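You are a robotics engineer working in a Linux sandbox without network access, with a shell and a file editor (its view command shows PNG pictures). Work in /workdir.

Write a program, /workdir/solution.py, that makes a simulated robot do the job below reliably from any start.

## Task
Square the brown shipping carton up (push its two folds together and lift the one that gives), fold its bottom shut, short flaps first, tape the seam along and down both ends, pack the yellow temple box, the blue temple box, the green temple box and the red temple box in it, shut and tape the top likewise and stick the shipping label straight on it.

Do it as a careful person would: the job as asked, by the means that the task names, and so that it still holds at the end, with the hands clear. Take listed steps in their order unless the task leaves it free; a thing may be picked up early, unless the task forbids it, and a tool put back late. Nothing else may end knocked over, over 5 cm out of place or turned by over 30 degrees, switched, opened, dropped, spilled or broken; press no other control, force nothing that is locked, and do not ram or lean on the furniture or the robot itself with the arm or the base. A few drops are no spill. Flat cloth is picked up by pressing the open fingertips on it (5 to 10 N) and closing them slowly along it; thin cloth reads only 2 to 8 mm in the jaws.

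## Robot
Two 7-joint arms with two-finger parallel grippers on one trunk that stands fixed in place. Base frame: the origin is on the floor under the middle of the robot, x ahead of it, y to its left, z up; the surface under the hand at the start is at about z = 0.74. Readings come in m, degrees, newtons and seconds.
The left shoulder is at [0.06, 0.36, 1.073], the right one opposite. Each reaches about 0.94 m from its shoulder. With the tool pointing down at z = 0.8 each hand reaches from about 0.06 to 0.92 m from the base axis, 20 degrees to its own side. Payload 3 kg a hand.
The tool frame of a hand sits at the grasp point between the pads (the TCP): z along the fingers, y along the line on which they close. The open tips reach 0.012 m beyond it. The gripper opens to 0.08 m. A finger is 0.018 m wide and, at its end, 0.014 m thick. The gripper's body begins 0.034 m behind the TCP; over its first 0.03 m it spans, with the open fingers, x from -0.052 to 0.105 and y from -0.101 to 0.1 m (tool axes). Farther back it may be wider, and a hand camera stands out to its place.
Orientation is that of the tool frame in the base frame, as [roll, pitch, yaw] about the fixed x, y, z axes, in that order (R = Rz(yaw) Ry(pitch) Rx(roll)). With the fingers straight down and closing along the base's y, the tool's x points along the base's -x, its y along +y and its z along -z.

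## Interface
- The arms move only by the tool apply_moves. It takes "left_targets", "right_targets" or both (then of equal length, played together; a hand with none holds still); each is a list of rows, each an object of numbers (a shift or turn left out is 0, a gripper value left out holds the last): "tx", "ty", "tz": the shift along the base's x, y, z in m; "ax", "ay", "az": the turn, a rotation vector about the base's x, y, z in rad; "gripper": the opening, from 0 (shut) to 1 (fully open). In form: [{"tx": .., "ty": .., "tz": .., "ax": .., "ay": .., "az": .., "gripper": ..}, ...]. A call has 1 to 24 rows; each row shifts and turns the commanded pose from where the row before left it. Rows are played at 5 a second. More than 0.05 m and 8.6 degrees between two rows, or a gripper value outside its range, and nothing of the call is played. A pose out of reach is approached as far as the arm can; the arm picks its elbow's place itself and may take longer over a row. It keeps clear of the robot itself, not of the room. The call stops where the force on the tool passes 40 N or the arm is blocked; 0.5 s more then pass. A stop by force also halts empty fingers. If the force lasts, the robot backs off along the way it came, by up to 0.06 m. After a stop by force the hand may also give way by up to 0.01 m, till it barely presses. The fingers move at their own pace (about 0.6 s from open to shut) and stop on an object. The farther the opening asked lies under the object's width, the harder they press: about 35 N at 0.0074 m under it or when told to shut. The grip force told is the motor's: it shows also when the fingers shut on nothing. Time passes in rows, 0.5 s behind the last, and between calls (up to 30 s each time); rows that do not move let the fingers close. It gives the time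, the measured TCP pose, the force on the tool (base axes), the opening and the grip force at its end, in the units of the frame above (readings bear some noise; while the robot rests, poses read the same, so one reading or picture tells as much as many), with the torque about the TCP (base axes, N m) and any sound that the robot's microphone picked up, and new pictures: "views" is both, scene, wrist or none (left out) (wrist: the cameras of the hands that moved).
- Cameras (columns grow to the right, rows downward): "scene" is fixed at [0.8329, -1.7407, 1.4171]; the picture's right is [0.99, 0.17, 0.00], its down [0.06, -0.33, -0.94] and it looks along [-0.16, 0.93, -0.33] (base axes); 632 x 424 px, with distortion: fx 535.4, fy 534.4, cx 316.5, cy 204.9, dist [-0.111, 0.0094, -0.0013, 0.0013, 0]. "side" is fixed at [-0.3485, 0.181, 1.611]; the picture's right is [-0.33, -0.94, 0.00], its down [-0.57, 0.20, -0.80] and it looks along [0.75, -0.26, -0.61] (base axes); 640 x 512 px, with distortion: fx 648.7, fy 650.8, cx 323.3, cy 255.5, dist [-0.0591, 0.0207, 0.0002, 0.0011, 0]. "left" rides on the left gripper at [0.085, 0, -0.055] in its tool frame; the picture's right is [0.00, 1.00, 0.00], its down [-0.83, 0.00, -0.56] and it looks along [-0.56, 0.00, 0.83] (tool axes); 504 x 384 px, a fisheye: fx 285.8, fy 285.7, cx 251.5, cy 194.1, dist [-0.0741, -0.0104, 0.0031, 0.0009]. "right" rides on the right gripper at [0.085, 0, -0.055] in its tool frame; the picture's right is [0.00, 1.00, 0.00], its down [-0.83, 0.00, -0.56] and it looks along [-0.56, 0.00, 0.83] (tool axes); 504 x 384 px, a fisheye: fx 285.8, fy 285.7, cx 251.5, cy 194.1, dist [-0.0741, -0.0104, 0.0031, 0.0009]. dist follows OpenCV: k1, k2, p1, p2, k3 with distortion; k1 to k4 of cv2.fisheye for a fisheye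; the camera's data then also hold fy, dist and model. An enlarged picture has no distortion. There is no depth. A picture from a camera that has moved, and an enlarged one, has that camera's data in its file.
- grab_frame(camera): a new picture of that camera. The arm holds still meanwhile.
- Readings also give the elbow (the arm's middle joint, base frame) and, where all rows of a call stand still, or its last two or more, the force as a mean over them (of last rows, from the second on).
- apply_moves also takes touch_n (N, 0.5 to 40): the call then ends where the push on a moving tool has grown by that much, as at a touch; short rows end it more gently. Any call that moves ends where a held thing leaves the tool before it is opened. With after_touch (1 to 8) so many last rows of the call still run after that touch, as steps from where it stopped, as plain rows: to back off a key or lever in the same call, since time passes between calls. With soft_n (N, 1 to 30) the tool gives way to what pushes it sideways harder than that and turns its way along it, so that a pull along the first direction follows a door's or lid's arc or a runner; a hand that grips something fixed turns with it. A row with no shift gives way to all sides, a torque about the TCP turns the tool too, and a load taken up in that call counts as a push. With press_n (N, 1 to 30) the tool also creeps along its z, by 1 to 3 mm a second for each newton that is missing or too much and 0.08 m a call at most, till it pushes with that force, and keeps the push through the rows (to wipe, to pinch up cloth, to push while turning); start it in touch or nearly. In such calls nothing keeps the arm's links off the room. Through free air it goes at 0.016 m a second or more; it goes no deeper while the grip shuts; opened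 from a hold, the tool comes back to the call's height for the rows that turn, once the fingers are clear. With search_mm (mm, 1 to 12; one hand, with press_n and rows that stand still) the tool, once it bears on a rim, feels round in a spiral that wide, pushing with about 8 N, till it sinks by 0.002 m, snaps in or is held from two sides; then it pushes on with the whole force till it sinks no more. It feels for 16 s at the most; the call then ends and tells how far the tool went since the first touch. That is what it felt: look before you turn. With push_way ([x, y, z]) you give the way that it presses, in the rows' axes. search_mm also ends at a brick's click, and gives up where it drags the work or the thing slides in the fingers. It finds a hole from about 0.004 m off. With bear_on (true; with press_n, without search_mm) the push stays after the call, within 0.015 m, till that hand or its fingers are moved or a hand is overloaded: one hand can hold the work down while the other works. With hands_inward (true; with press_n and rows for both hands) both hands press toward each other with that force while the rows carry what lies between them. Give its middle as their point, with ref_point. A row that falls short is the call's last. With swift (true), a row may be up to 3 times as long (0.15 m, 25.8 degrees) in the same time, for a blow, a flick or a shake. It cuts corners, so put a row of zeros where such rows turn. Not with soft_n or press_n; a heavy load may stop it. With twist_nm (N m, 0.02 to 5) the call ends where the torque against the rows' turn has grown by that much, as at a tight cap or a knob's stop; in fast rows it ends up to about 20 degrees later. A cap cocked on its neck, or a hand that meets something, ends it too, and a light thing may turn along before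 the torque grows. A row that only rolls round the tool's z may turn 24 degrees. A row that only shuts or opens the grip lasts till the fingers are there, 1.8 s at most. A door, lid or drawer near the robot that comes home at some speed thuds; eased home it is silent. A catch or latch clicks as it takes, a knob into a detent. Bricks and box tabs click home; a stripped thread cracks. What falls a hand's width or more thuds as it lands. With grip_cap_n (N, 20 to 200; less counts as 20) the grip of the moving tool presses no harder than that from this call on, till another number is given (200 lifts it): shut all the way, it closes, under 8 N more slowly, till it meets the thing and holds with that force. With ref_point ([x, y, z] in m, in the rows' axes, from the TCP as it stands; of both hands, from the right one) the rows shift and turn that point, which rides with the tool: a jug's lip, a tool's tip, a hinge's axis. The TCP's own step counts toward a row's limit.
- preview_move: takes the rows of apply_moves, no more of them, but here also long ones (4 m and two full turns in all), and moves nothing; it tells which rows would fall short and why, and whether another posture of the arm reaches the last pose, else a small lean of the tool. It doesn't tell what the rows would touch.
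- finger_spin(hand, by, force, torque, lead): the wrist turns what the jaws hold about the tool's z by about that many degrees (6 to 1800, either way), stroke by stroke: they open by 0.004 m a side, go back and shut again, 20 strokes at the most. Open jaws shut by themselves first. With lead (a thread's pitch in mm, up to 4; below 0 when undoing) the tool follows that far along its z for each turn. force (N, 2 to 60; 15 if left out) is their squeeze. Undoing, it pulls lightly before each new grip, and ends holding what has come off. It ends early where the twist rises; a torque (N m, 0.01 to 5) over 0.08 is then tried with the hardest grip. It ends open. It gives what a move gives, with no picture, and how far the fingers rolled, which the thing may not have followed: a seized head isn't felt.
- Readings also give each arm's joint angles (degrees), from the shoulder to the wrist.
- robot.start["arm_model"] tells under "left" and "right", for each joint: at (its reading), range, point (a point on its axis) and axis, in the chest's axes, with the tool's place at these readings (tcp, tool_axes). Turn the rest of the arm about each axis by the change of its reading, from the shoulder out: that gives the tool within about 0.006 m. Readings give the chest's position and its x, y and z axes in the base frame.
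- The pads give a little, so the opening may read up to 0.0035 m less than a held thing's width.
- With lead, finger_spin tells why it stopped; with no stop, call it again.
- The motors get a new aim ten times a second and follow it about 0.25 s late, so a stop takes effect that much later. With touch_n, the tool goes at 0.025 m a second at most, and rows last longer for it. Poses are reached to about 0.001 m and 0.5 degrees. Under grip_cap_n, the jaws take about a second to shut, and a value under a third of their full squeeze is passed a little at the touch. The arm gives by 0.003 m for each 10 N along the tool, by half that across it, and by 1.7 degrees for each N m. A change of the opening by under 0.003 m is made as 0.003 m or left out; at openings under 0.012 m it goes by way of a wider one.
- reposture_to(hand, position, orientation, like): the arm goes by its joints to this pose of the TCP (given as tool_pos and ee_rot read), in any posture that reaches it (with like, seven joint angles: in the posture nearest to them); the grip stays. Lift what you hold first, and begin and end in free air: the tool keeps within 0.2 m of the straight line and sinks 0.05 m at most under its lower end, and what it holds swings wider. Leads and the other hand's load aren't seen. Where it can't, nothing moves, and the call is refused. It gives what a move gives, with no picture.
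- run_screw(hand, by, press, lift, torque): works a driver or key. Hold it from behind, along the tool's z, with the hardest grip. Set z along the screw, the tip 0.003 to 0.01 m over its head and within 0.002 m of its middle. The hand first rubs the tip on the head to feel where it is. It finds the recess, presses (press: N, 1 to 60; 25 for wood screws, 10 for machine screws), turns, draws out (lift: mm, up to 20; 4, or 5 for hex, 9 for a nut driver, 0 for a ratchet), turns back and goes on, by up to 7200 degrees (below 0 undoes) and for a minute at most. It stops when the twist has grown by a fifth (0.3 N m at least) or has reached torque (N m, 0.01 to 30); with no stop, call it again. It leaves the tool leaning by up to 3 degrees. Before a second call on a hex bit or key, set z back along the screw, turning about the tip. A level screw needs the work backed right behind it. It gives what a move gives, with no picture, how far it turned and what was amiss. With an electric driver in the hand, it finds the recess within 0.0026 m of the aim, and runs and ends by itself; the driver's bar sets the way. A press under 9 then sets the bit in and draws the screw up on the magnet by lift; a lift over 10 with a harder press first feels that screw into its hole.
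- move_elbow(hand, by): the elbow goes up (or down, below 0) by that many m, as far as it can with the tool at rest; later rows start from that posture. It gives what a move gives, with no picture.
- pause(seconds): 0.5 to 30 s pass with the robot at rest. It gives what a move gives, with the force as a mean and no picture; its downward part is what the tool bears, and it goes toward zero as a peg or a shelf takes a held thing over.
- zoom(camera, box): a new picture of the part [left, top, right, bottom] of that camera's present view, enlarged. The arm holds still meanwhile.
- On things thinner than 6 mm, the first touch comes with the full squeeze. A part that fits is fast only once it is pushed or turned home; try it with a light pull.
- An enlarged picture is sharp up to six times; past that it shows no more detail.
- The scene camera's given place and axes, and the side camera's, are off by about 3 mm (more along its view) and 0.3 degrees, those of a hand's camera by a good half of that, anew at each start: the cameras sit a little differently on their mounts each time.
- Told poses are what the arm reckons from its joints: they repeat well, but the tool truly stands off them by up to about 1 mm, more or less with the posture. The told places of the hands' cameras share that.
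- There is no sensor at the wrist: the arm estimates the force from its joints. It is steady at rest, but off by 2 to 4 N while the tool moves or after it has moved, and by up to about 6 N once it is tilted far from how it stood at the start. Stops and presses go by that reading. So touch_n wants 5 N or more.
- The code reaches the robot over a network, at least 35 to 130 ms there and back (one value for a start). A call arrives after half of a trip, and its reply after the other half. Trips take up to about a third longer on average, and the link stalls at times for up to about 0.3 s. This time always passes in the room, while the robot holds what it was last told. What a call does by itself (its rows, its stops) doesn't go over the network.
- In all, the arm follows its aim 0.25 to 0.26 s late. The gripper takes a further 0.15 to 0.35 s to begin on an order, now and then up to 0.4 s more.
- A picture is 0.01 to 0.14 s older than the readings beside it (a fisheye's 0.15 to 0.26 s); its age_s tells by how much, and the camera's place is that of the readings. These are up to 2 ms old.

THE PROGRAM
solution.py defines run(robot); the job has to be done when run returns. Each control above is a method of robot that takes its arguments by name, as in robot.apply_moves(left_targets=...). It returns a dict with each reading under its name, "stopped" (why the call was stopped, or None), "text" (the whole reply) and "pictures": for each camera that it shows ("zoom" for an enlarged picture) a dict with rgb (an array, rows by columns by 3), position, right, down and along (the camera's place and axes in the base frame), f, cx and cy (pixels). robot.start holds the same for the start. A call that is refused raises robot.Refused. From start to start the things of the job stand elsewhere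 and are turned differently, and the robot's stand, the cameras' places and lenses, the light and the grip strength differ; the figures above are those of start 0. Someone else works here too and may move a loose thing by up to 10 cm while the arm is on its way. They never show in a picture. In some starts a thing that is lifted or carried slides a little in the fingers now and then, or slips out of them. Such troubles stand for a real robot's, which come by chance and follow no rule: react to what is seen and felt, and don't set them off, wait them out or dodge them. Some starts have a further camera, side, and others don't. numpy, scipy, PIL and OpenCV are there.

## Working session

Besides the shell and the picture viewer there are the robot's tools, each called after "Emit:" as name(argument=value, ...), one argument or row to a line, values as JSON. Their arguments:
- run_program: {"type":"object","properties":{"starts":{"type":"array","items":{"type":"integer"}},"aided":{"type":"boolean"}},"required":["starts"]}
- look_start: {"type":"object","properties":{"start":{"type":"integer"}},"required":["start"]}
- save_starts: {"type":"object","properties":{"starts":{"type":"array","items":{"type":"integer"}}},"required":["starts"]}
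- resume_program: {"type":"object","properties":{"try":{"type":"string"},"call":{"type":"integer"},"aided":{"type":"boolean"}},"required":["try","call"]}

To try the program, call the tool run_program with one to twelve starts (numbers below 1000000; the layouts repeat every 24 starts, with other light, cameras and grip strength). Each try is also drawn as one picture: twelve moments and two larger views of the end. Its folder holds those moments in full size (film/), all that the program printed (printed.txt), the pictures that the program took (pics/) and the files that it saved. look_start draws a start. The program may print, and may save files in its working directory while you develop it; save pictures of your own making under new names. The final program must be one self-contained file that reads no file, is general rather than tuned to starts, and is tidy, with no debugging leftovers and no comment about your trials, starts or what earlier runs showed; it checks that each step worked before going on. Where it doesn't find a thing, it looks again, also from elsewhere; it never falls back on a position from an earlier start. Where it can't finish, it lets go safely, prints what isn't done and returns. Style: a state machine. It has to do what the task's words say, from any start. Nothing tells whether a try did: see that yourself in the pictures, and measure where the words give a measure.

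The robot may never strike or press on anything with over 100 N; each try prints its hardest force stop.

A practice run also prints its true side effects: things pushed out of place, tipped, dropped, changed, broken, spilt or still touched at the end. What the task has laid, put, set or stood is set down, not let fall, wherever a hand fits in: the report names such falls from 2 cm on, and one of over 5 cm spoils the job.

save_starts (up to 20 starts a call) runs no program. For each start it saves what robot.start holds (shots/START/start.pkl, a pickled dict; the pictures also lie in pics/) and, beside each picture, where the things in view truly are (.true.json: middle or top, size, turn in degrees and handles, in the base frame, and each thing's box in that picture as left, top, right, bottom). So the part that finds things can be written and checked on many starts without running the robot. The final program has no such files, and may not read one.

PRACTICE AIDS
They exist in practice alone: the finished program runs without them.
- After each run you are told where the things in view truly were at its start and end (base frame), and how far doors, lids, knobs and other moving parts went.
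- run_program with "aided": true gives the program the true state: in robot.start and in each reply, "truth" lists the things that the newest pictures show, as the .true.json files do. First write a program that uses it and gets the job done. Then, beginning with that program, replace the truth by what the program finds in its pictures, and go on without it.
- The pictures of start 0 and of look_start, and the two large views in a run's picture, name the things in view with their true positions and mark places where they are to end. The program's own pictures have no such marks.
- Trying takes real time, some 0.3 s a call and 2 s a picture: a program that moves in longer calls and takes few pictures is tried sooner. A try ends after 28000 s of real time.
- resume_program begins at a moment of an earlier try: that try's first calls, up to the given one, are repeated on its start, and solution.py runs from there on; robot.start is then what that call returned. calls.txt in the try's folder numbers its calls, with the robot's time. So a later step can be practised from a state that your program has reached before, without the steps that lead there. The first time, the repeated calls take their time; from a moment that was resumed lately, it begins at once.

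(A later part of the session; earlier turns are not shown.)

Emit:
resume_program(
  try="089_start144",
  call=164,
  aided=true,
)

```text
start 144: the program ran to its end; ended at 391 s after 38 calls; force stops 0; side effects: ship gun on the floor; picture: runs/091_start144/film.png
truly, at the start (base frame, m): brown shipping carton middle [0.6, -0.251, 0.742], turned -34.0 degrees; yellow temple box middle [0.392, -0.103, 0.757], turned 36.0 degrees; brown shipping carton inside top [0.575, -0.288, 0.828], turned -34.0 degrees; blue temple box middle [0.375, -0.013, 0.757], turned 55.0 degrees; green temple box middle [0.531, -0.035, 0.757], turned 52.0 degrees; red temple box middle [0.486, 0.065, 0.757], turned -86.0 degrees; shipping label middle [0.595, 0.126, 0.815], turned -38.0 degrees; label feeder middle [0.611, 0.146, 0.777], turned -38.0 degrees; brown shipping carton left bottom flap middle [0.52, -0.306, 0.749], turned to 0.0 degrees (shut 90.0, open 0.0); brown shipping carton front bottom flap middle [0.547, -0.329, 0.742], turned to 0.0 degrees (shut 90.0, open 0.0); brown shipping carton left wall middle [0.57, -0.231, 0.749], turned to 2.0 degrees (shut 90.0, open 0.0); brown shipping carton back bottom flap middle [0.688, -0.423, 0.752], turned to 0.0 degrees (shut 90.0, open 0.0); brown shipping carton left top flap middle [0.621, -0.157, 0.749], turned to 0.0 degrees (shut 90.0, open 0.0); brown shipping carton back wall middle [0.741, -0.346, 0.752], turned to 178.0 degrees (shut 90.0, open 0.0); brown shipping carton front top flap middle [0.652, -0.173, 0.742], turned to 0.0 degrees (shut 90.0, open 0.0); brown shipping carton right bottom flap middle [0.72, -0.44, 0.745], turned to -0.0 degrees (shut 90.0, open 0.0)
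truly, at the end (base frame, m): brown shipping carton middle [0.265, -0.425, 0.052], turned 14.0 degrees; yellow temple box middle [0.392, -0.103, 0.757], turned 36.0 degrees; brown shipping carton inside top [0.286, -0.509, 0.008], turned 14.0 degrees; blue temple box middle [0.375, -0.013, 0.757], turned 55.0 degrees; green temple box middle [0.531, -0.035, 0.757], turned 52.0 degrees; red temple box middle [0.486, 0.065, 0.757], turned -86.0 degrees; shipping label middle [0.595, 0.126, 0.815], turned -38.0 degrees
truly, parts that move: brown shipping carton left bottom flap turns from 90 (shut) to 0 (open) degrees: 0 at the start, 0 to 89.9 on the way, 89.9 at the end; brown shipping carton front bottom flap turns from 90 (shut) to 0 (open) degrees: 0 at the start, 0 to 90.2 on the way, 90.2 at the end; brown shipping carton left wall turns from 90 (shut) to 0 (open) degrees: 2 at the start, 2 to 88 on the way, 88 at the end; brown shipping carton back bottom flap turns from 90 (shut) to 0 (open) degrees: 0 at the start, 0 to 90.2 on the way, 90.2 at the end; brown shipping carton left top flap turns from 90 (shut) to 0 (open) degrees: 0 at the start, -0.4 to 0 on the way, -0.4 at the end; brown shipping carton back wall turns from 90 (shut) to 0 (open) degrees: 178 at the start, 92 to 178 on the way, 92 at the end; brown shipping carton front top flap turns from 90 (shut) to 0 (open) degrees: 0 at the start, 0 to 1.3 on the way, 1.3 at the end; brown shipping carton right bottom flap turns from 90 (shut) to 0 (open) degrees: -0 at the start, -0 to 89.9 on the way, 89.9 at the end
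164 look_again_for_gun t=319 real=0
  169 see d[-56 -111] y-70.1 sh88 fl[90 90 90 90] s0.61 err[-1 -2] 0.1 Kb90 Fb90 Lb90 Lw88 Rb90 
175 TROUBLE look_again_for_gun the tape gun can't be seen ['look_again_for_gun:1433', 'sg:2065']
  175   l[-182 25 478] F[-1 -1 -1] w0 e1 r[160 44 340] F[-3 -1 -1] w80 e0
175 recover_taping t=338 real=28
176 look_again_for_gun t=340 real=29
  181 see d[0 0] y-70.1 sh88 fl[90 90 90 90] s-1.00 err[72 -161] 84.1 
181 TROUBLE look_again_for_gun the standing carton is not where it was ['look_again_for_gun:1421', 'see:2008']
  181   l[-203 -97 478] F[-0 -0 1] w0 e1 r[24 -85 500] F[-2 -2 -0] w80 e1
181 recover_taping t=347 real=41
182 look_again_for_gun t=354 real=44
  187 see d[0 0] y-70.1 sh88 fl[90 90 90 90] s-1.00 err[72 -161] 84.1 
187 TROUBLE look_again_for_gun the standing carton is not where it was ['look_again_for_gun:1421', 'see:2008']
  187   l[-202 -98 478] F[-1 0 1] w0 e1 r[23 -86 500] F[-1 -0 -1] w80 e1
187 recover_taping t=360 real=53
188 look_again_for_gun t=365 real=55
  193 see d[0 0] y-70.1 sh88 fl[90 90 90 90] s-1.00 err[72 -161] 84.1 
193 TROUBLE look_again_for_gun the standing carton is not where it was ['look_again_for_gun:1421', 'see:2008']
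  193   l[-202 -97 478] F[-0 0 1] w0 e1 r[23 -86 500] F[-2 -1 2] w80 e1
193 recover_taping t=371 real=64
194 look_again_for_gun t=376 real=66
  199 see d[0 0] y-70.1 sh88 fl[90 90 90 90] s-1.00 err[72 -161] 84.1 
199 TROUBLE look_again_for_gun the standing carton is not where it was ['look_again_for_gun:1421', 'see:2008']
  199   l[-203 -97 478] F[-0 -0 -1] w0 e1 r[24 -86 500] F[-4 -1 1] w80 e1
199 give_up t=382 real=76
202 end None real=82 ['tape its bottom', 'pack the boxes', 'fold its top', 'tape its top', 'put the tape gun back', 'stick the label on straight'] {}
```

```bash
cd /workdir; ls; ls dev; cat build.sh; wc -l src/*; ls hist | tail -5; ls runs | tail -15
```

```text
__pycache__
build.sh
dev
hist
pics
runs
shots
solution.py
src
start0
__pycache__
col.py
exp_label.py
f1.py
f2.py
f3.py
f4.py
f5.py
g1.py
g10.py
g11.py
g12.py
g12b.py
g2.py
g3.py
g4.py
g5.py
g6.py
g7.py
g8.py
g9.py
gs.py
ins.py
ins2.py
ins3.py
k1.py
k2.py
k3.py
k4.py
kin.py
l1.py
l2.py
last.sh
lay.pkl
lay.py
ld.py
lib0.py
m.png
mock.py
mos.py
ov1.py
ov2.py
p1.py
piv.py
plan.py
q1.py
s1.py
s2.py
s3.py
s4.py
s5.py
seq.py
t1.py
t2.py
tab.py
tab2.py
tab3.py
tab4.py
tail.py
to.py
top.py
v1.py
v2.py
vb.py
vs.py
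vt.py
w1.py
w2.py
w3.py
w4.py
x.txt
#!/bin/bash
# build.sh [resume_try call] ; env STOP, START ; FINAL=1 for the clean file
cd /workdir; cat src/[1-9]*.py > solution.py
if [ -z "$FINAL" ]; then
  cat dev/tail.py >> solution.py
  R=""; if [ -n "$1" ]; then R=$(ls /workdir/runs/$1*/st_$(printf %03d $2)_*.pkl | tail -1); fi
  echo "RESUME='$R'; STOP='$STOP'; START='$START'; QUIET=bool('$Q')" >> solution.py; echo "resume=$R"
  [ -f dev/exp.py ] && cat dev/exp.py >> solution.py
fi
python3 -m py_compile solution.py && wc -l solution.py
   134 src/10_geometry.py
   184 src/20_models.py
   315 src/30_vision.py
   117 src/40_arms.py
   347 src/50_job.py
   337 src/60_tape.py
   325 src/70_pack.py
   105 src/80_label.py
   105 src/90_run.py
  1969 total
src_080
src_081
src_083
src_085
src_089
088_start128
089_start144
089_start145
089_start152
089_start154
089_start155
089_start156
089_start159
089_start160
089_start161
089_start162
089_start164
089_start166
090_start144
091_start144
```

```bash
cd /workdir; cat src/60_tape.py
```

```text
    # ---- taping

    def see_gun(self):
        """Find the lying tape gun, from further places if need be."""
        for yaw, pitch, distance in ((-5, 20, 0.36), (20, 15, 0.42), (-25, 25, 0.46)):
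            view = looking_at(self.gun(GUN_MIDDLE), distance, aim(yaw, pitch))
            self.arms.fly(right=within_reach("right", view), jaws={"right": STROKE}, rest=1)
            found = find_gun(self.arms.shot("right"), self.gun(GUN_MIDDLE), 0.35)
            if found:
                self.gun = found
                return found
        raise Trouble("the tape gun can't be seen")

    def swing_gun(self, angle):
        """Turn the lying gun about its roll, with one finger at the end of its handle: the far
        finger of the open hand pulls (angle below 0), the shut fingers push."""
        arms, gun, pull = self.arms, self.gun, angle < 0
        farthest = swung(gun, max(angle, 0))

        def touching(turn, yaw, gap=0.0):
            place = swung(gun, turn)(-0.046, (0.013 + gap) * np.sign(angle), 0.004)
            return Pose(place + rot(Z, yaw) @ Y * (STROKE / 2 if pull else FINGER), aim(yaw, 40))

        yaws = farthest.yaw - np.arange(20, 41, 4)
        yaw = next((y for y in yaws if slack("right", touching(max(angle, 0), y, 0.007)) > 0.006), yaws[-1])
        start = touching(0, yaw, 0.007 if pull else 0.012)
        arms.fly(right=within_reach("right", start.moved(Z * 0.07)), jaws={"right": STROKE * pull}, rest=2)
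        arms.move(right=start, step=0.015)
        arms.move(right=[touching(turn, yaw) for turn in np.linspace(0, angle, 6)], step=0.012)
        end = touching(angle, yaw, 0.008)
        arms.fly(right=[end, end.moved(Z * 0.07 - rot(Z, yaw) @ X * 0.02)], step=0.02)

    def way_of_sliding(self):
        """The right hand's way with the knob of the lying gun, till the gun lies clear of the carton
        with its handle to the robot; None where the hand can't get at the knob."""
        hub, skin, boards = self.gun(GUN_HUB), hand_skin(0.045), self.carton.boards()
        place = within_reach("right", self.carton.pose.at(0.32, 0.09, hub[2] - TABLE_Z, aim(0), TIP), 0.02)(TIP)
        outward = bearing(place - SHOULDER["right"])
        turn = wrap(outward + 30 - self.gun.yaw)
        ways = [[Pose().at(*point, aim(outward + 45 + spin + share * turn), TIP)
                 for point, share in ((hub, 0), (place, 0), (place, 0.33), (place, 0.67), (place, 1))]
                for spin in sorted(range(-140, 141, 10), key=lambda spin: abs(spin + turn / 2)) if abs(spin + turn) < 141]
        return next((way for way in ways
                     if all(min(slack("right", pose), clearance(pose(skin), boards)) > 0.008 for pose in way)), None)

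    def slide_gun(self):
        """Pinch the knob on the gun's roll and slide the gun to where it can be taken."""
        arms, way = self.arms, self.way_of_sliding()
        self.swing_to(way[0].moved(Z * 0.2), jaws={"right": 0.045})
        arms.move(right=way[0].moved(Z * 0.012), step=0.03)
        require(arms.move(right=way[0].moved(-Z * 0.008), step=0.002, touch_n=7), "the tape gun's roll is not felt")
        way = [pose.moved(Z * (arms.target["right"].p[2] - pose.p[2] + 0.001)) for pose in way]
        arms.move(right=way[0])
        arms.grip(right=0)
        require(arms.opening("right") > 0.015, "the tape gun's knob is not in the jaws")
        arms.move(right=way[1:], step=0.015, turn=5)
        arms.grip(right=0.045)
        arms.fly(right=way[-1].moved(Z * 0.2))
        return "look_again_for_gun"

    def find_gun_home(self):
        """Where someone has moved the gun to, it belongs from now on."""
        last = self.gun
        if np.linalg.norm(self.see_gun()(GUN_MIDDLE) - last(GUN_MIDDLE)) > 0.02 or self.gun_place is None:
            self.gun_home, self.gun_place = self.gun, None
        return "take_gun"

    def take_gun(self):
        """Swing the gun's handle into reach, grip it behind the roll and lift it."""
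        arms = self.arms
        if ease_of_taking(self.gun) < 0.003:
            if self.way_of_sliding():
                return "slide_gun"
            angles = [side * angle for angle in range(6, 46, 2) for side in (-1, 1)]
            self.swing_gun(max(angles, key=lambda angle: ease_of_taking(swung(self.gun, angle))))
            require(ease_of_taking(self.see_gun()) >= 0.003, "the tape gun is out of reach")
        arms.reposture("right", (self.gun @ GUN_GRIP).moved(Z * 0.09), TAKING_GUN)
        require(arms.joints("right")[4] > 0, "the right wrist is turned the wrong way")
        gun = find_gun(arms.shot("right", BODY_ROW), self.gun(GUN_MIDDLE), 0.25)
        if gun is None or np.linalg.norm(gun.p - self.gun.p) > 0.015:
            return "find_gun_home"
        self.gun, self.gun_place, grip = gun, self.gun_place or gun, gun @ GUN_GRIP
        arms.move(right=[grip.moved(Z * 0.03), grip], jaws={"right": 0.05}, step=0.015)
        arms.grip(right=0)
        self.grip = GUN_GRIP
        arms.move(right=[grip.moved(Z * 0.02), grip.moved(Z * 0.1 - gun.R[:, 0] * 0.02)], step=0.015, rest=1)
        self.see_gun_in_hand()
        return "lay_gun_down" if self.taped else "bring_gun"

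    def holds_gun(self):
        return self.grip is not None and 0.018 < self.arms.opening("right") < 0.032

    def see_gun_in_hand(self):
        """Measure how the gun sits in the jaws: it may slide and tilt between the pads. Shading
        feigns a small tilt, so only a large one is believed."""
        require(self.holds_gun(), "the tape gun is not in the jaws")
        shot = self.arms.shot("right", BODY_ROW)
        shot.hiding.clear()
        ideal, pads = self.arms.pose("right") @ GUN_GRIP.inverse(), GUN_GRIP.p

        def seat(q):
            return ideal.at(*(pads + q[:3]), rot(Y, q[3]) @ rot(Z, q[4]), pads)

        view = View(shot, ideal(0.095, 0.015, 0.02), 0.07)
        found, score = fit([(view, view.evidence("red"))], lambda q: gun_red_shapes(seat(q)), np.zeros(5),
                           (0.007, 0.001, 0.003, 3, 1), pull=vec(0, 30, 30, 0, 30), rounds=30)
        require(score > 0.2, "the tape gun sits badly in the jaws")
        tilted = abs(found[3]) > 3.6
        self.grip = seat(found * (1, 0, tilted, tilted, 0)).inverse() @ self.arms.pose("right")

    def rolling(self, x, z, swing):
        """The right hand's pose for the gun's roller at x, z in the plane of the seam, with the
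        gun's head swung to the right from straight down and the roller's axis along the end walls."""
        R = np.column_stack([vec(sin(swing), 0, -cos(swing)), vec(cos(swing), 0, sin(swing)), -Y])
        return self.carton.pose.at(x, 0, z, rot(Z, self.carton.shear - 90) @ R, ROLLER) @ self.grip

    def carrying_gun(self):
        """Poses and postures from the gun's place to the carton's right end; the elbow swings over."""
        at = self.carton.pose.at
        return [(at(0.27, -0.04, 0.28, rot(Z, 100) @ GUN_GRIP.R), (30, 35, -55, 95, 70, 55, 95)),
                (at(0.24, -0.08, 0.33, rot(Z, 125) @ GUN_GRIP.R), (-15, 10, 0, 105, 35, 55, 85)),
                (at(0.24, -0.08, 0.33, rot(Z, 160) @ GUN_GRIP.R), (-65, 30, 60, 100, 0, 80, 70)),
                (self.rolling(0.16, 0.25, -60), (-80, 55, 80, 100, 25, 42, -30))]

    def carry_gun(self, pose, like):
        self.arms.reposture("right", pose, like)
        require(self.holds_gun(), "the tape gun has left the jaws")

    def bring_gun(self):
        for pose, like in self.carrying_gun():
            self.carry_gun(pose, like)
        return "tape_right_end"

    def on_seam(self, station, lift=0.0):
        """The hand's pose at a station of the tape's way: its length from the middle of the seam
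        (to the right), how far the board there faces right from up, and the gun's swing."""
        length, facing, swing = station
        out = ROLLER_RADIUS + lift
        return self.rolling(np.clip(length, -END, END) + out * sin(facing),
                            self.carton.top - max(abs(length) - END, 0) + out * cos(facing), swing)

    def held_back(self, station):
        """How far the roller stands off its aim, outward from the board."""
        arms, roller = self.arms, self.grip.local(ROLLER)
        outward = self.carton.pose.R @ vec(sin(station[1]), 0, cos(station[1]))
        return (arms.pose("right")(roller) - arms.target["right"](roller)) @ outward

    def bear_on(self, station):
        """Set the roller's aim so deep that the board holds the roller back by its bite."""
        for _ in range(8):
            missing = self.bite + self.idle - self.held_back(station)
            pried = self.arms.opening("right") - 0.0227      # a weak grip gives way before the arm does
            if pried > 0:
                missing = min(missing, -0.002 * (pried > 0.0008))
            if abs(missing) < 0.0009:
                return
            self.depth += np.clip(missing, -0.004, 0.0028)
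            self.arms.move(right=self.on_seam(station, -self.depth), step=0.002)
        raise Trouble("the roller finds no firm board")

    def set_roller(self, station, cant=0):
        """From just off the board, look how the gun sits and set the roller down, canted so far."""
        self.arms.move(right=self.on_seam(station, 0.007), step=0.01, rest=1)
        self.see_gun_in_hand()
        self.grip = Pose().at(*ROLLER, rot(Y, cant), ROLLER) @ self.grip
        self.depth, self.idle, self.since_rip = 0.0, max(self.held_back(station), 0), [station]
        self.arms.move(right=[self.on_seam(station, 0.006), self.on_seam(station)], step=0.003)

    def lay_tape(self, *stations):
        """Roll on through the stations. The roll rips for each 2 cm that it pays out; where the
        tape snaps or stays silent, the roller starts again, otherwise canted, where it last ripped."""
        arms, ahead, cants = self.arms, [], [2, -2, 4, -4]
        for a, b in zip((self.since_rip[-1], *stations), stations):
            ahead += list(np.linspace(a, b, int(abs(b[0] - a[0]) / 0.017) + 2)[1:])
        while ahead:
            passed = self.since_rip
            self.bear_on(passed[-1])
            passed.append(ahead.pop(0))
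            arms.move(right=self.on_seam(passed[-1], -self.depth), step=0.004, turn=4)
            heard = arms.listen()
            if ("snap" in heard and len(passed) > 2) or (abs(passed[-1][0] - passed[0][0]) > 0.04 and "rip" not in heard):
                require(cants, "the tape does not stick")
                arms.move(right=[self.on_seam(station, 0.007) for station in passed[::-1]], step=0.01)
                self.set_roller(passed[0], cants.pop(0))
                ahead = passed[1:] + ahead
            elif "rip" in heard:
                self.since_rip = passed[-1:]

    def tape_right_end(self):
        """Start the strip low on the right wall and roll it up over the edge."""
        arms, first, last = self.arms, (END + 0.048, 90, -55), (END - 0.004, 0, -52)
        arms.move(right=[self.on_seam((END, 90, -60), 0.025), self.on_seam(first, 0.02)], step=0.02)
        self.bite = ROLLER_BITE
        self.set_roller(first)
        self.lay_tape((END + 0.03, 90, -64), (END + 0.002, 90, -64))
        arms.move(right=self.on_seam((END, 65, -62), -0.6 * self.depth - 0.001), step=0.003)
        self.depth, self.idle, self.since_rip = 0.0025, 0.0, [last]
        arms.move(right=[self.on_seam(station, -self.depth) for station in ((END, 35, -58), last)], step=0.003)
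        return "tape_seam"

    def tape_seam(self):
        """Roll on to the left edge; the left hand lets go of the seam on the way."""
        arms = self.arms
        self.lay_tape((0.1, 0, -38))
        for station in ((0.075, 0, -27), (0.06, 0, -20), (0.045, 0, -12), (0.03, 0, -5), (0.015, 0, -3)):
            self.lay_tape(station)
            for _ in range(5):      # with the elbow low, the wrist turns over instead of bending back
                turned, bent = arms.joints("right")[4:6]
                if ((turned > -70 and station[0] > 0.04) or bent < 9) and arms.now["right_elbow"][2] > 1.14:
                    arms.call("move_elbow", hand="right", by=-0.035)
        self.lay_tape((-0.01, 0, 0))
        require(arms.joints("right")[5] > -15, "the right wrist bends the wrong way")
        waiting = self.steadying(0.28, -0.12)
        arms.move(left=arms.target["left"].moved(Z * 0.04 - self.carton.pose.R[:, 0] * 0.02), step=0.015)
        arms.fly(left=waiting, jaws={"left": 0})
        arms.reposture("left", waiting, (35, 15, -5, 85, 35, 75, -155))
        self.lay_tape((0.01 - END, 0, 12))
        return "tape_left_end"

    def steadying(self, height, shift=0.0):
        """The left hand's shut fingers on the far flap, with the arm over the tape gun."""
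        return self.carton.pose.at(shift - 0.053, 0.062, self.carton.top + height, aim(-50, 30) @ rot(Z, 70), TIP)

    def tape_left_end(self):
        """Steady the carton, roll the strip down the left wall and tear it off."""
        arms = self.arms
        swing, tail, self.bite = (79, 0.05, 0.0039) if self.carton.upright else (82, 0.062, 0.0034)
        first, low, last = [(-END - down, -90, swing) for down in (0.005, tail - 0.007, tail)]
        arms.move(right=[self.on_seam((0.01 - END, 0, s), 0.009) for s in np.linspace(12, swing, 5)], step=0.02)
        arms.move(left=[self.steadying(0.07), self.steadying(0.012)], step=0.025)
        arms.move(left=self.steadying(-0.0065), step=0.004)
        arms.move(right=[self.on_seam((-END, facing, swing), 0.008) for facing in (-30, -60, -90)], step=0.006)
        self.set_roller(first)
        self.lay_tape(low)
        arms.move(right=self.on_seam(last, -self.depth), step=0.004, rest=1)
        arms.move(right=self.on_seam(last, 0.02), step=0.01)
        arms.move(left=self.steadying(0.04), step=0.015)
        arms.fly(left=self.steadying(0.28, -0.12))
        arms.move(right=[self.rolling(-0.17, self.carton.top + 0.01, 65), self.rolling(-0.16, self.carton.top + 0.09, 35)], step=0.02)
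        require("snap" in arms.listen(), "the tape did not tear off")
        self.taped = True
        return "return_gun"

    def return_gun(self):
        """Carry the gun back from over the carton; the wrist turns back on the way."""
        arms, way = self.arms, self.carrying_gun()[::-1]
        if arms.joints("right")[4] < -50:
            arms.move(right=[self.rolling(0, self.carton.top + 0.08, 10), self.rolling(0.15, 0.25, 2)], step=0.03)
            way.insert(0, (self.rolling(0.16, 0.25, -25), (-82, 62, 88, 110, -15, 22, -30)))
        start = min(range(len(way)), key=lambda i: np.abs(np.subtract(way[i][1], arms.joints("right"))).sum())
        for pose, like in way[start:]:
            self.carry_gun(pose, like)
        return "lay_gun_down"

    def lay_gun_down(self):
        """Lay the gun down where it was taken; if the seam is not taped yet, it is taken anew."""
        arms = self.arms
        self.see_gun_in_hand()
        down = self.gun_place @ self.grip
        self.carry_gun(down.moved(Z * 0.09), TAKING_GUN)
        arms.move(right=down.moved(Z * 0.02), step=0.015)
        arms.move(right=down, step=0.005, touch_n=12)
        arms.grip(right=0.05)
        self.gun, self.grip = self.gun_place, None
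        arms.fly(right=down.moved(Z * 0.1))
        return "check_tape" if self.taped else "look_again_for_gun"

    def check_tape(self):
        """Look at the strip from both ends. One with gaps gets another over it."""
        arms, carton = self.arms, self.carton
        self.park("right")
        arms.fly(left=PARKED["left"])
        arms.fly(right=looking_at(carton.pose(END, 0, carton.top), 0.36, aim(carton.pose.yaw + 160, 20)),
                 left=looking_at(carton.pose(0, 0, carton.top), 0.46, aim(self.table.yaw, 25)), rest=1)
        shots, self.strips = [arms.shot(hand) for hand in SHOULDER], self.strips + 1
        if bare_length(shots, self.see_carton(shots, flaps=SHUT)) < 0.015:
            self.done("tape its top" if carton.upright else "tape its bottom")
        elif self.strips < 3:
            self.taped = False
            return "look_again_for_gun"
        return "tidy_gun" if carton.upright else "turn_over"

    def tidy_gun(self):
        """Swing the gun's handle back to how it lay."""
        home = self.gun_home
        for _ in range(3):
            angle = wrap(home.yaw - self.see_gun().yaw)
            if abs(angle) < 12:
                break
            self.swing_gun(np.clip(angle - 4 * np.sign(angle), -35, 35))
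        require(abs(angle) < 28 and np.linalg.norm(self.gun(GUN_MIDDLE) - home(GUN_MIDDLE)) < 0.045,
                "the tape gun is not back in its place")
        self.done("put the tape gun back")
        return "take_label"

    def recover_taping(self):
        """Take the roller off the carton. A gun that is still held is laid down and taken anew."""
        arms, carton = self.arms, self.carton
        arms.settle("left", "right")
        if not self.holds_seam() and arms.pose("left").p[2] < carton.top + TABLE_Z + 0.2:
            arms.move(left=arms.target["left"].moved(Z * 0.04), step=0.015)
            arms.fly(left=self.steadying(0.28, -0.12))
        gun = arms.pose("right") @ (self.grip or GUN_GRIP).inverse()
        x, _, z = carton.pose.local(gun(ROLLER))
        aside = carton.pose.R[:, 0] * np.sign(x) * 0.015 * (z < carton.top)
        if self.holds_gun() and gun.R[2, 2] > 0.7 and gun.p[2] < TABLE_Z + 0.2:
            arms.fly(right=arms.target["right"].moved(Z * 0.03), step=0.015)
            return "lay_gun_down"
        arms.fly(right=[arms.target["right"].moved(aside + Z * rise) for rise in (0, max(carton.top + 0.06 - z, 0))], step=0.02)
        if self.holds_gun():
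            return "return_gun"
        if self.grip:
            self.gun, self.grip = on_table(*gun(GUN_MIDDLE)[:2], self.gun.yaw, GUN_HEIGHT).at(*-GUN_MIDDLE), None
        self.searches += self.taped and carton.upright      # once the top is taped, the job can go on without the gun
        return "look_again_for_gun" if self.searches < 4 else "check_tape"

    def look_again_for_gun(self):
        """After a mishap, measure the carton and the gun anew, and hold an untaped seam shut again."""
        arms = self.arms
        self.park("right")
        if self.taped:
            self.park("left")
            self.see_carton(spread=0.02, flaps=SHUT)
        elif self.holds_seam():
            if not self.looks_shut() or self.misplaced():
                return "recover_folding"
        else:
            self.park("left")
            if min(self.see_carton(spread=0.02, flaps=(8, 0, 8, 0), doubt=True).flaps) < 78 or self.misplaced():
                return "recover_folding"
            self.carton.flaps[:] = 90
            arms.fly(left=self.carton.pose.at(-0.2, 0, self.carton.crease + 0.15, aim(0, 45)), jaws={"left": 0.048})
            arms.move(left=self.holding_seam(0.03), step=0.025)
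            arms.move(left=self.holding_seam(-0.008), step=0.007)
        self.see_gun()
        return "take_gun"
```

```bash
cd /workdir; cat src/90_run.py; cat dev/tail.py
```

```text
    # ---- mishaps

    def withdraw(self):
        """Set down the carton if it hangs by a flap, let go of it and bring both hands to rest."""
        arms = self.arms
        arms.settle(*SHOULDER)
        holding = [hand for hand in SHOULDER if arms.holds_board(hand)]
        if holding:
            arms.move(**{hand: arms.target[hand].moved(-Z * 0.05) for hand in holding}, step=0.005, touch_n=6)
            arms.grip(**dict.fromkeys(holding, 0.034))
        arms.fly(**{hand: [within_reach(hand, pose.moved(Z * 0.01 - pose.R[:, 2] * 0.015), 0),
                           within_reach(hand, pose.moved(Z * max(TABLE_Z + 0.34 - pose.p[2], 0.01) - pose.R[:, 2] * 0.03))]
                    for hand, pose in arms.target.items()}, step=0.02)
        self.park("left", "right")

    def recover_erecting(self):
        """See whether the carton lies flat, lies open or stands, and go on from there."""
        self.withdraw()
        last = self.carton or Carton(self.flat.at(SHORT / 2 * cos(self.shear), 0, 0), False, max(self.shear, 30))
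        shots = self.take_viewpoints(last.pose(0, 0, 0.08))
        sights = carton_sights(shots, last.pose(0, 0, 0.08), 0.34)
        lying, lying_score = fit(sights, lambda q: corners_of(lying_carton(on_table(*q[:3]), abs(q[3]))),
                                 (*last.pose(-0.07, 0, 0)[:2], last.pose.yaw, min(self.shear, 30)), (0.05, 0.05, 12, 15), rounds=34)
        standing, score = fit(sights, lambda q: corners_of(Carton(on_table(*q[:3]), False, q[3]).boards()),
                              (*last.pose.p[:2], last.pose.yaw, last.shear), (0.05, 0.05, 12, 20), rounds=34)
        require(max(lying_score, score) > 0.3, "the carton can't be made out")
        if score > lying_score:
            self.carton = Carton(on_table(*standing[:3]), False, standing[3])
            self.see_carton(shear=4, flaps=(8, 8, 8, 8))
            return "square"
        self.carton, self.flat, self.shear = None, on_table(*lying[:3]), abs(lying[3])
        self.see_lying(shots)
        return "stand_up" if self.shear > 17 else "open_tube"

    def recover_folding(self):
        """Measure the carton and its flaps anew."""
        self.withdraw()
        shots = self.take_viewpoints(self.carton.pose(0, 0, self.carton.crease))
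        for spread in (0.03, 0.012):
            self.see_carton(shots, spread, flaps=(10, 15, 10, 15), doubt=True)
        return "fold_short_flaps"

    def recover_carrying(self):
        """Set the carton down if it is still between the hands, and see which way up it stands."""
        arms = self.arms
        arms.settle(*SHOULDER)
        left, right = arms.target["left"], arms.target["right"]
        if self.clamped:
            self.unclamp(max(min(left.p[2], right.p[2]) - TABLE_Z - AXIS, 0))
        self.withdraw()
        middle, packed = on_table(*(left.p + right.p)[:2] / 2, bearing(right.p - left.p)), not self.boxes
        for upright, state in ((True, "bring_back" if packed else "check_packing"), (False, "turn_over")):
            for pose in (self.carton.pose, middle):
                self.carton = Carton(pose, upright, 90, [0 if upright else 90] * 4)
                with contextlib.suppress(Trouble):
                    self.see_carton(spread=0.03, flaps=UNBENT)
                    self.park("left", "right")
                    return state
        raise Trouble("the carton has fallen over")

    def recover_labelling(self):
        """Go on from where the label is: on its feeder, in the jaws or on the carton."""
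        self.withdraw()
        if self.label_on_feeder():
            return "take_label"
        self.label_held = not self.label_held      # it is not where it was thought to be
        return "lay_label" if self.label_held else "press_label"

    def give_up(self):
        """Set down what the right hand holds and bring both hands clear."""
        with contextlib.suppress(Trouble):
            state = "recover_taping" if self.holds_gun() else "recover_packing"
            while self.holds_gun() or self.held:
                state = getattr(self, state)()
        with contextlib.suppress(Trouble):
            self.withdraw()


# ---------------------------------------------------------------- the state machine

RECOVERY = {state: recovery for recovery, states in {
    "recover_erecting": ("open_tube", "stand_up", "square"),
    "recover_folding": ("fold_short_flaps", "fold_long_flaps"),
    "recover_taping": ("find_gun_home", "slide_gun", "take_gun", "bring_gun", "tape_right_end", "tape_seam",
                       "tape_left_end", "return_gun", "lay_gun_down", "check_tape", "look_again_for_gun"),
    "recover_carrying": ("turn_over", "bring_back"),
    "recover_packing": ("check_packing", "pick_box", "shift_box", "place_box"),
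    "recover_labelling": ("tidy_gun", "take_label", "lay_label", "press_label"),
}.items() for state in (recovery, *states)}
MOST_MISHAPS, MOST_VISITS = 8, 24      # for each kind of recovery, and for each state


def run(robot):
    job, state, visits = Job(robot), "survey", collections.Counter()
    while state:
        visits[state] += 1
        if visits[state] > (MOST_MISHAPS if RECOVERY.get(state) == state else MOST_VISITS):
            state = "give_up"
        try:
            state = getattr(job, state)()
        except Trouble as trouble:
            print(f"{state}: {trouble}")
            state = RECOVERY.get(state, "give_up")
    print("Not done: " + "; ".join(job.to_do) if job.to_do else "The carton is packed, taped and labelled.")


# ======== DEV ========
import pickle, os, glob, time, traceback, sys
np.set_printoptions(precision=3, suppress=True, linewidth=200)
_fit = fit; LOG = [0]
def fit(sights, model, *a, **k):
    r = _fit(sights, model, *a, **k); ims = []
    for v, w in sights:
        im = np.dstack([w * 100 + 128] * 3).astype(np.uint8); im[~v.shown] = (90, 60, 60)
        cs, _ = cv2.findContours(v.outline(model(r[0])), cv2.RETR_LIST, cv2.CHAIN_APPROX_NONE); cv2.drawContours(im, cs, -1, (0, 0, 255), 1)
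        cv2.putText(im, f'{r[1]:.2f}', (5, 25), 0, 0.8, (0, 255, 255), 2); ims.append(im)
    LOG.append(r[1]); cv2.imwrite(f'fit_{D.n:03d}_{len(LOG):03d}.jpg', np.hstack(ims)); return r
class D: heard = ''; n = 0; truth = {}; job = None
class Proxy:
    def __init__(s, r): s._r = r; s.start = r.start; s.Refused = r.Refused
    def __getattr__(s, k):
        def f(**a):
            r = getattr(s._r, k)(**a); D.n += 1; D.heard += ' ' + (r.get('heard') or '')
            for t in r.get('truth') or []: D.truth[t['name'].replace('brown shipping ', '')] = dict(t, n=D.n)
            D.log.write(f"{D.n} {k} t={r.get('t')} " + ' '.join(f"{h[0]}{mm(r[h + '_tool_pos'])} F{mm(r[h + '_ft_force'], 1)} w{r[h + '_width'] * 1000:.1f} q{mm(r[h + '_joint angles'], 1)}" for h in SHOULDER if h + '_width' in r and (h + '_targets' in a or a.get('hand') == h)) + f" {r.get('heard') or ''} {r.get('stopped') or ''} {' '.join(l for l in r.get('text', '').splitlines() if 'out of reach' in l)} | {joints()} {cart() if D.job and D.job.carton else ''}\n"); D.log.flush()
            return r
        return f
def mm(x, k=1000): return '[' + ' '.join(f'{a * k:.0f}' for a in x) + ']'
def joints():
    o = ''
    for n, t in sorted(D.truth.items()):
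        if 'now' in t and abs(t['now']) > 1.5 and 'back wall' not in n and 'right wall' not in n and t['n'] >= D.n - 2:
            w = n.split()[1:]; o += {'back': 'K'}.get(w[0], w[0][0].upper()) + w[1][0] + f"{t['now']:.0f} "
    return o
def rep(tag='', hands=('left', 'right'), pic=None, jt=True):
    j = D.job; a = j.arms
    if pic: a.call('grab_frame', camera=pic)
    K = j.carton.pose if j.carton else j.flat or Pose()
    print(' ', D.n, tag, joints() if jt else '', ' '.join(f"{h[0]}{mm(K.local(a.pose(h).p))} F{mm(a.force(h) @ K.R, 1)} w{a.opening(h) * 1000:.0f} e{np.linalg.norm(a.pose(h).p - a.target[h].p) * 1000:.0f}" for h in hands), flush=True)
_see = Job.see_carton
def see(s, *a, **k):
    old = s.carton
    try: return _see(s, *a, **k)
    finally:
        c = s.carton; o = f"  {D.n} see d{mm(old.pose.local(c.pose.p)[:2])} y{c.pose.yaw:.1f} sh{c.shear:.0f} fl{mm(c.flaps, 1)} s{LOG[-1]:.2f}"
        t = D.truth.get('carton')
        if t and t['n'] >= D.n - 2:
            b = vec(cos(c.shear), sin(c.shear), 0) * SHORT / 2 + Y * BOARD / 2; p = c.pose.local(t['centre'])
            o += f" err{mm((p - b * np.sign(p[1]))[:2])} {wrap(t['yaw'] - c.pose.yaw, 180):.1f} " + joints()
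        print(o, flush=True)
Job.see_carton = see
_seel = Job.see_lying
def seel(s, *a, **k):
    old = s.flat
    try: return _seel(s, *a, **k)
    finally:
        t = D.truth.get('carton'); print(f"  {D.n} lying d{mm(old.local(s.flat.p)[:2])} sh{s.shear:.0f} s{LOG[-1]:.2f}", f"err{mm(s.flat.local(t['centre'])[:2])} {t['yaw'] - s.flat.yaw:.1f} " + joints() if t else '', flush=True)
Job.see_lying = seel
def dev_job(robot):
    D.log = open('log.txt', 'w'); robot = Proxy(robot); state = 'survey'
    if RESUME:
        D.n, state, d, ad = pickle.load(open(RESUME, 'rb'))
        def thaw(x):
            if isinstance(x, tuple) and len(x) == 3 and isinstance(x[0], str) and x[0] == 'obj':
                o = object.__new__(globals()[x[1]]); o.__dict__.update(thaw(x[2])); return o
            return {k: thaw(v) for k, v in x.items()} if isinstance(x, dict) else [thaw(v) for v in x] if isinstance(x, list) else x
        robot.start = dict(robot.start, pictures={h: {'rgb': np.ones((384, 504, 3))} for h in SHOULDER})
        job = Job(robot); job.__dict__.update(thaw(d)); now = job.arms.now; job.arms.__dict__.update(thaw(ad)); job.arms.now.update(now)
    else: job = Job(robot)
    for h in SHOULDER:
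        if np.linalg.norm(job.arms.pose(h).p - job.arms.target[h].p) > 0.02: job.arms.settle(h)
    D.job = job; return job, START or state
def save(job, state):
    def freeze(x):
        if isinstance(x, (Pose, Block, Carton)): return ('obj', type(x).__name__, freeze(x.__dict__))
        return {k: freeze(v) for k, v in x.items() if k not in ('pictures', 'truth')} if isinstance(x, dict) else [freeze(v) for v in x] if isinstance(x, list) else x
    pickle.dump((D.n, state, freeze({k: v for k, v in job.__dict__.items() if k != 'arms'}), freeze({k: v for k, v in job.arms.__dict__.items() if k != 'robot'})), open(f'st_{D.n:03d}_{state}.pkl', 'wb'))
QUIET = False; _print = print
def print(*a, **k):
    line = ' '.join(map(str, a)); open('out.txt', 'a').write(line + '\n')
    if not QUIET or 'TROUBLE' in line or ' end ' in line: _print(line[:260] if QUIET else line, flush=True)
def run(robot):
    job, state = dev_job(robot); t0 = time.time(); first = True; visits = collections.Counter()
    while state and hasattr(job, state) and (first or state != STOP):
        visits[state] += 1
        if visits[state] > (4 if RECOVERY.get(state) == state else 14): state = 'give_up'
        save(job, state); print(D.n, state, f"t={job.arms.now['t']:.0f} real={time.time() - t0:.0f}", flush=True); first = False
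        try: state = getattr(job, state)()
        except Trouble as e:
            print(D.n, 'TROUBLE', state, str(e)[:130], [f'{f.name}:{f.lineno}' for f in traceback.extract_tb(sys.exc_info()[2])[1:3]]); rep()
            state = RECOVERY.get(state, 'give_up')
    save(job, state); print(D.n, 'end', state, f"real={time.time() - t0:.0f}", job.to_do, {k: v for k, v in visits.items() if k in ('shift_box', 'take_gun', 'pick_box')})
def zoom_at(cam, P, half=60):
    sys.path.insert(0,'/workdir/dev'); import lib0
    a=D.job.arms; pic=a.call('grab_frame',camera=cam)['pictures'][cam] if cam not in D.__dict__ else getattr(D,cam); setattr(D,cam,pic) if cam in('scene','side') else None
    u,v=lib0.project(pic,P)[0]; H,W=pic['rgb'].shape[:2]; hv=half*H/W
    u=np.clip(u,half,W-half); v=np.clip(v,hv,H-hv); a.call('zoom',camera=cam,box=[int(u-half),int(v-hv),int(u+half),int(v+hv)])
_sg = Job.see_gun
def sg(s):
    g = _sg(s); t = D.truth.get('red tape gun'); h = s.gun_home
    print(f"  {D.n} gun y{g.yaw:.0f} moved{mm(g(GUN_MIDDLE) - h(GUN_MIDDLE))} slack{slack('right', g @ GUN_GRIP) * 1000:.0f} s{LOG[-1]:.2f}", f"err{mm(g.local(t['handles'][0]))} {t['yaw'] - g.yaw:.0f}" if t and t['n'] >= D.n - 1 else '', flush=True); return g
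Job.see_gun = sg
_sh = Job.see_gun_in_hand
def sh(s):
    try: _sh(s)
    finally:
        g = s.arms.pose('right') @ s.grip.inverse(); t = D.truth.get('red tape gun')
        print(f"  {D.n} inhand d{mm(s.grip.p - GUN_GRIP.p)} piv{np.degrees(turn_between(GUN_GRIP, s.grip)[1]):.1f} s{LOG[-1]:.2f} w{s.arms.opening('right') * 1000:.1f} grip{s.arms.now['right_gripper_force']:.0f}", f"err h{mm(g.local(t['handles'][0]))} c{mm(g.local(t['centre']) - GUN_MIDDLE)}" if t and t['n'] >= D.n - 1 else '', flush=True)
Job.see_gun_in_hand = sh
def cart():
    c = D.job.carton; t = D.truth.get('carton')
    if not t or t['n'] < D.n - 2: return ''
    b = Y * (SHORT + BOARD) / 2; p = c.pose.local(t['centre'])
    return f"cart{mm((p - b * np.sign(p[1]))[:2])} {wrap(t['yaw'] - c.pose.yaw, 180):.1f}"
_lt = Job.lay_tape
def lt(s, *st):
    n = D.n; D.heard = ''
    try: return _lt(s, *st)
    finally:
        a = s.arms; K = s.carton.pose; r = s.grip.local(ROLLER)
        print(f"  {n}-{D.n} lay {st[0][0]*1000:.0f}..{st[-1][0]*1000:.0f} depth{s.depth*1000:.1f} w{a.opening('right')*1000:.1f} q{mm(a.joints('right'), 1)} {cart()} {''.join(w[0] for w in D.heard.split())}", flush=True)
Job.lay_tape = lt
_sb = Job.see_boxes
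def sb(s, reach):
    old = dict(getattr(D, 'boxes', {})); r = _sb(s, reach); o = ''; D.boxes = {**old, **{c: s.boxes[c].pose.p for c in r}}
    o += ''.join(f' MOVED {c}{mm(s.boxes[c].pose.p - old[c])}' for c in r if c in old and np.linalg.norm(s.boxes[c].pose.p - old[c]) > 0.015)
    for c in r:
        t = D.truth.get(c + ' temple box'); b = s.boxes[c]
        o += f" {c[0]}{'N' * int(b.high[2] > 0.04)}" + (f"{mm(b.pose.local(t['centre'])[:2])}{wrap(t['yaw'] - b.pose.yaw, 180):.0f}" if t and t['n'] >= D.n - 1 else '')
    print(f"  {D.n} boxes{o}", flush=True); return r
Job.see_boxes = sb
_hb = Job.see_held_box
def hb(s, shot, c):
    try: return _hb(s, shot, c)
    finally:
        t = D.truth.get(c + ' temple box'); h = s.held
        print(f"  {D.n} held c{mm(h.pose(0, 0, h.high[2] / 2))} tilt{np.degrees(np.arcsin(h.pose.R[0, 2])):.0f} s{LOG[-1]:.2f} w{s.arms.opening('right') * 1000:.0f}", f"true{mm(s.arms.pose('right').local(t['centre']))}" if t and t['n'] >= D.n - 1 else '', flush=True)
Job.see_held_box = hb
_li = Job.look_inside
def li(s):
    r = _li(s); K = s.carton.pose
    print(f"  {D.n} inside", ' '.join(c[0] + mm(v) for c, v in r.items()), '| true', ' '.join(f"{c[0]}{mm(K.local(t['centre']))}{wrap(t['yaw'] - K.yaw - 90, 180):.0f}" for c in r for t in [D.truth.get(c + ' temple box')] if t and t['n'] >= D.n - 1), flush=True); return r
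Job.look_inside = li
_ssl = Job.see_stuck_label
def ssl(s):
    r = _ssl(s); t = D.truth.get('shipping label'); K = s.carton.pose
    print(f"  {D.n} stuck {mm(K.local(r.p)[:2])} {wrap(r.yaw - K.yaw, 180):.1f} s{LOG[-1]:.2f}", f"true{mm(K.local(t['centre']))} {wrap(t['yaw'] - D.truth['carton']['yaw'], 90):.0f} tilt{t['tilt']}" if t else ''); return r
Job.see_stuck_label = ssl
_bl = bare_length
def bare_length(shots, c):
    r = _bl(shots, c); print(f"  {D.n} bare {r * 1000:.0f}"); return r
_bo = Job.bear_on
def bo(s, st):
    try: return _bo(s, st)
    finally:
        if st[1] == -90 or st[1] == 90: print(f"    {D.n} bear {st[0] * 1000:.0f} {lag(s, st)} d{s.depth * 1000:.1f}")
def lag(s, st):
    a = s.arms; r = s.grip.local(ROLLER); n = s.carton.pose.R @ vec(sin(st[1]), 0, cos(st[1]))
    return f"lag{(a.pose('right')(r) - a.target['right'](r)) @ n * 1000:.1f} F{a.force('right') @ n:.1f}"
Job.bear_on = bo
_sr = Job.set_roller
def sr(s, st, cant=0):
    old = Job.see_gun_in_hand
    def spy(s): print(f"    {D.n} free {lag(s, st)} cant{cant}"); return old(s)
    Job.see_gun_in_hand = spy
    try: return _sr(s, st, cant)
    finally: Job.see_gun_in_hand = old
Job.set_roller = sr
_carry = Job.carry
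def carry(s, *st):
    try: return _carry(s, *st)
    finally:
        A, turn, tilt = st[-1]; B = A.at(0, 0, 0, rot(X, turn)); t = D.truth.get('carton'); a = s.arms
        if t: 
            p = B.local(t['centre']); print(f"  {D.n} carried gap{s.gap*1000:.0f} skew{s.skew:.1f} N{(a.force('right') - a.force('left')) @ A.R[:, 0] / 2:.1f} F{mm(p)} lag{wrap(np.degrees(np.arctan2(p[2], p[1])) - np.degrees(np.arctan2(0.0228, 0.0868 * np.sign(p[1])))):.0f} n{t['n']}")
Job.carry = carry
```

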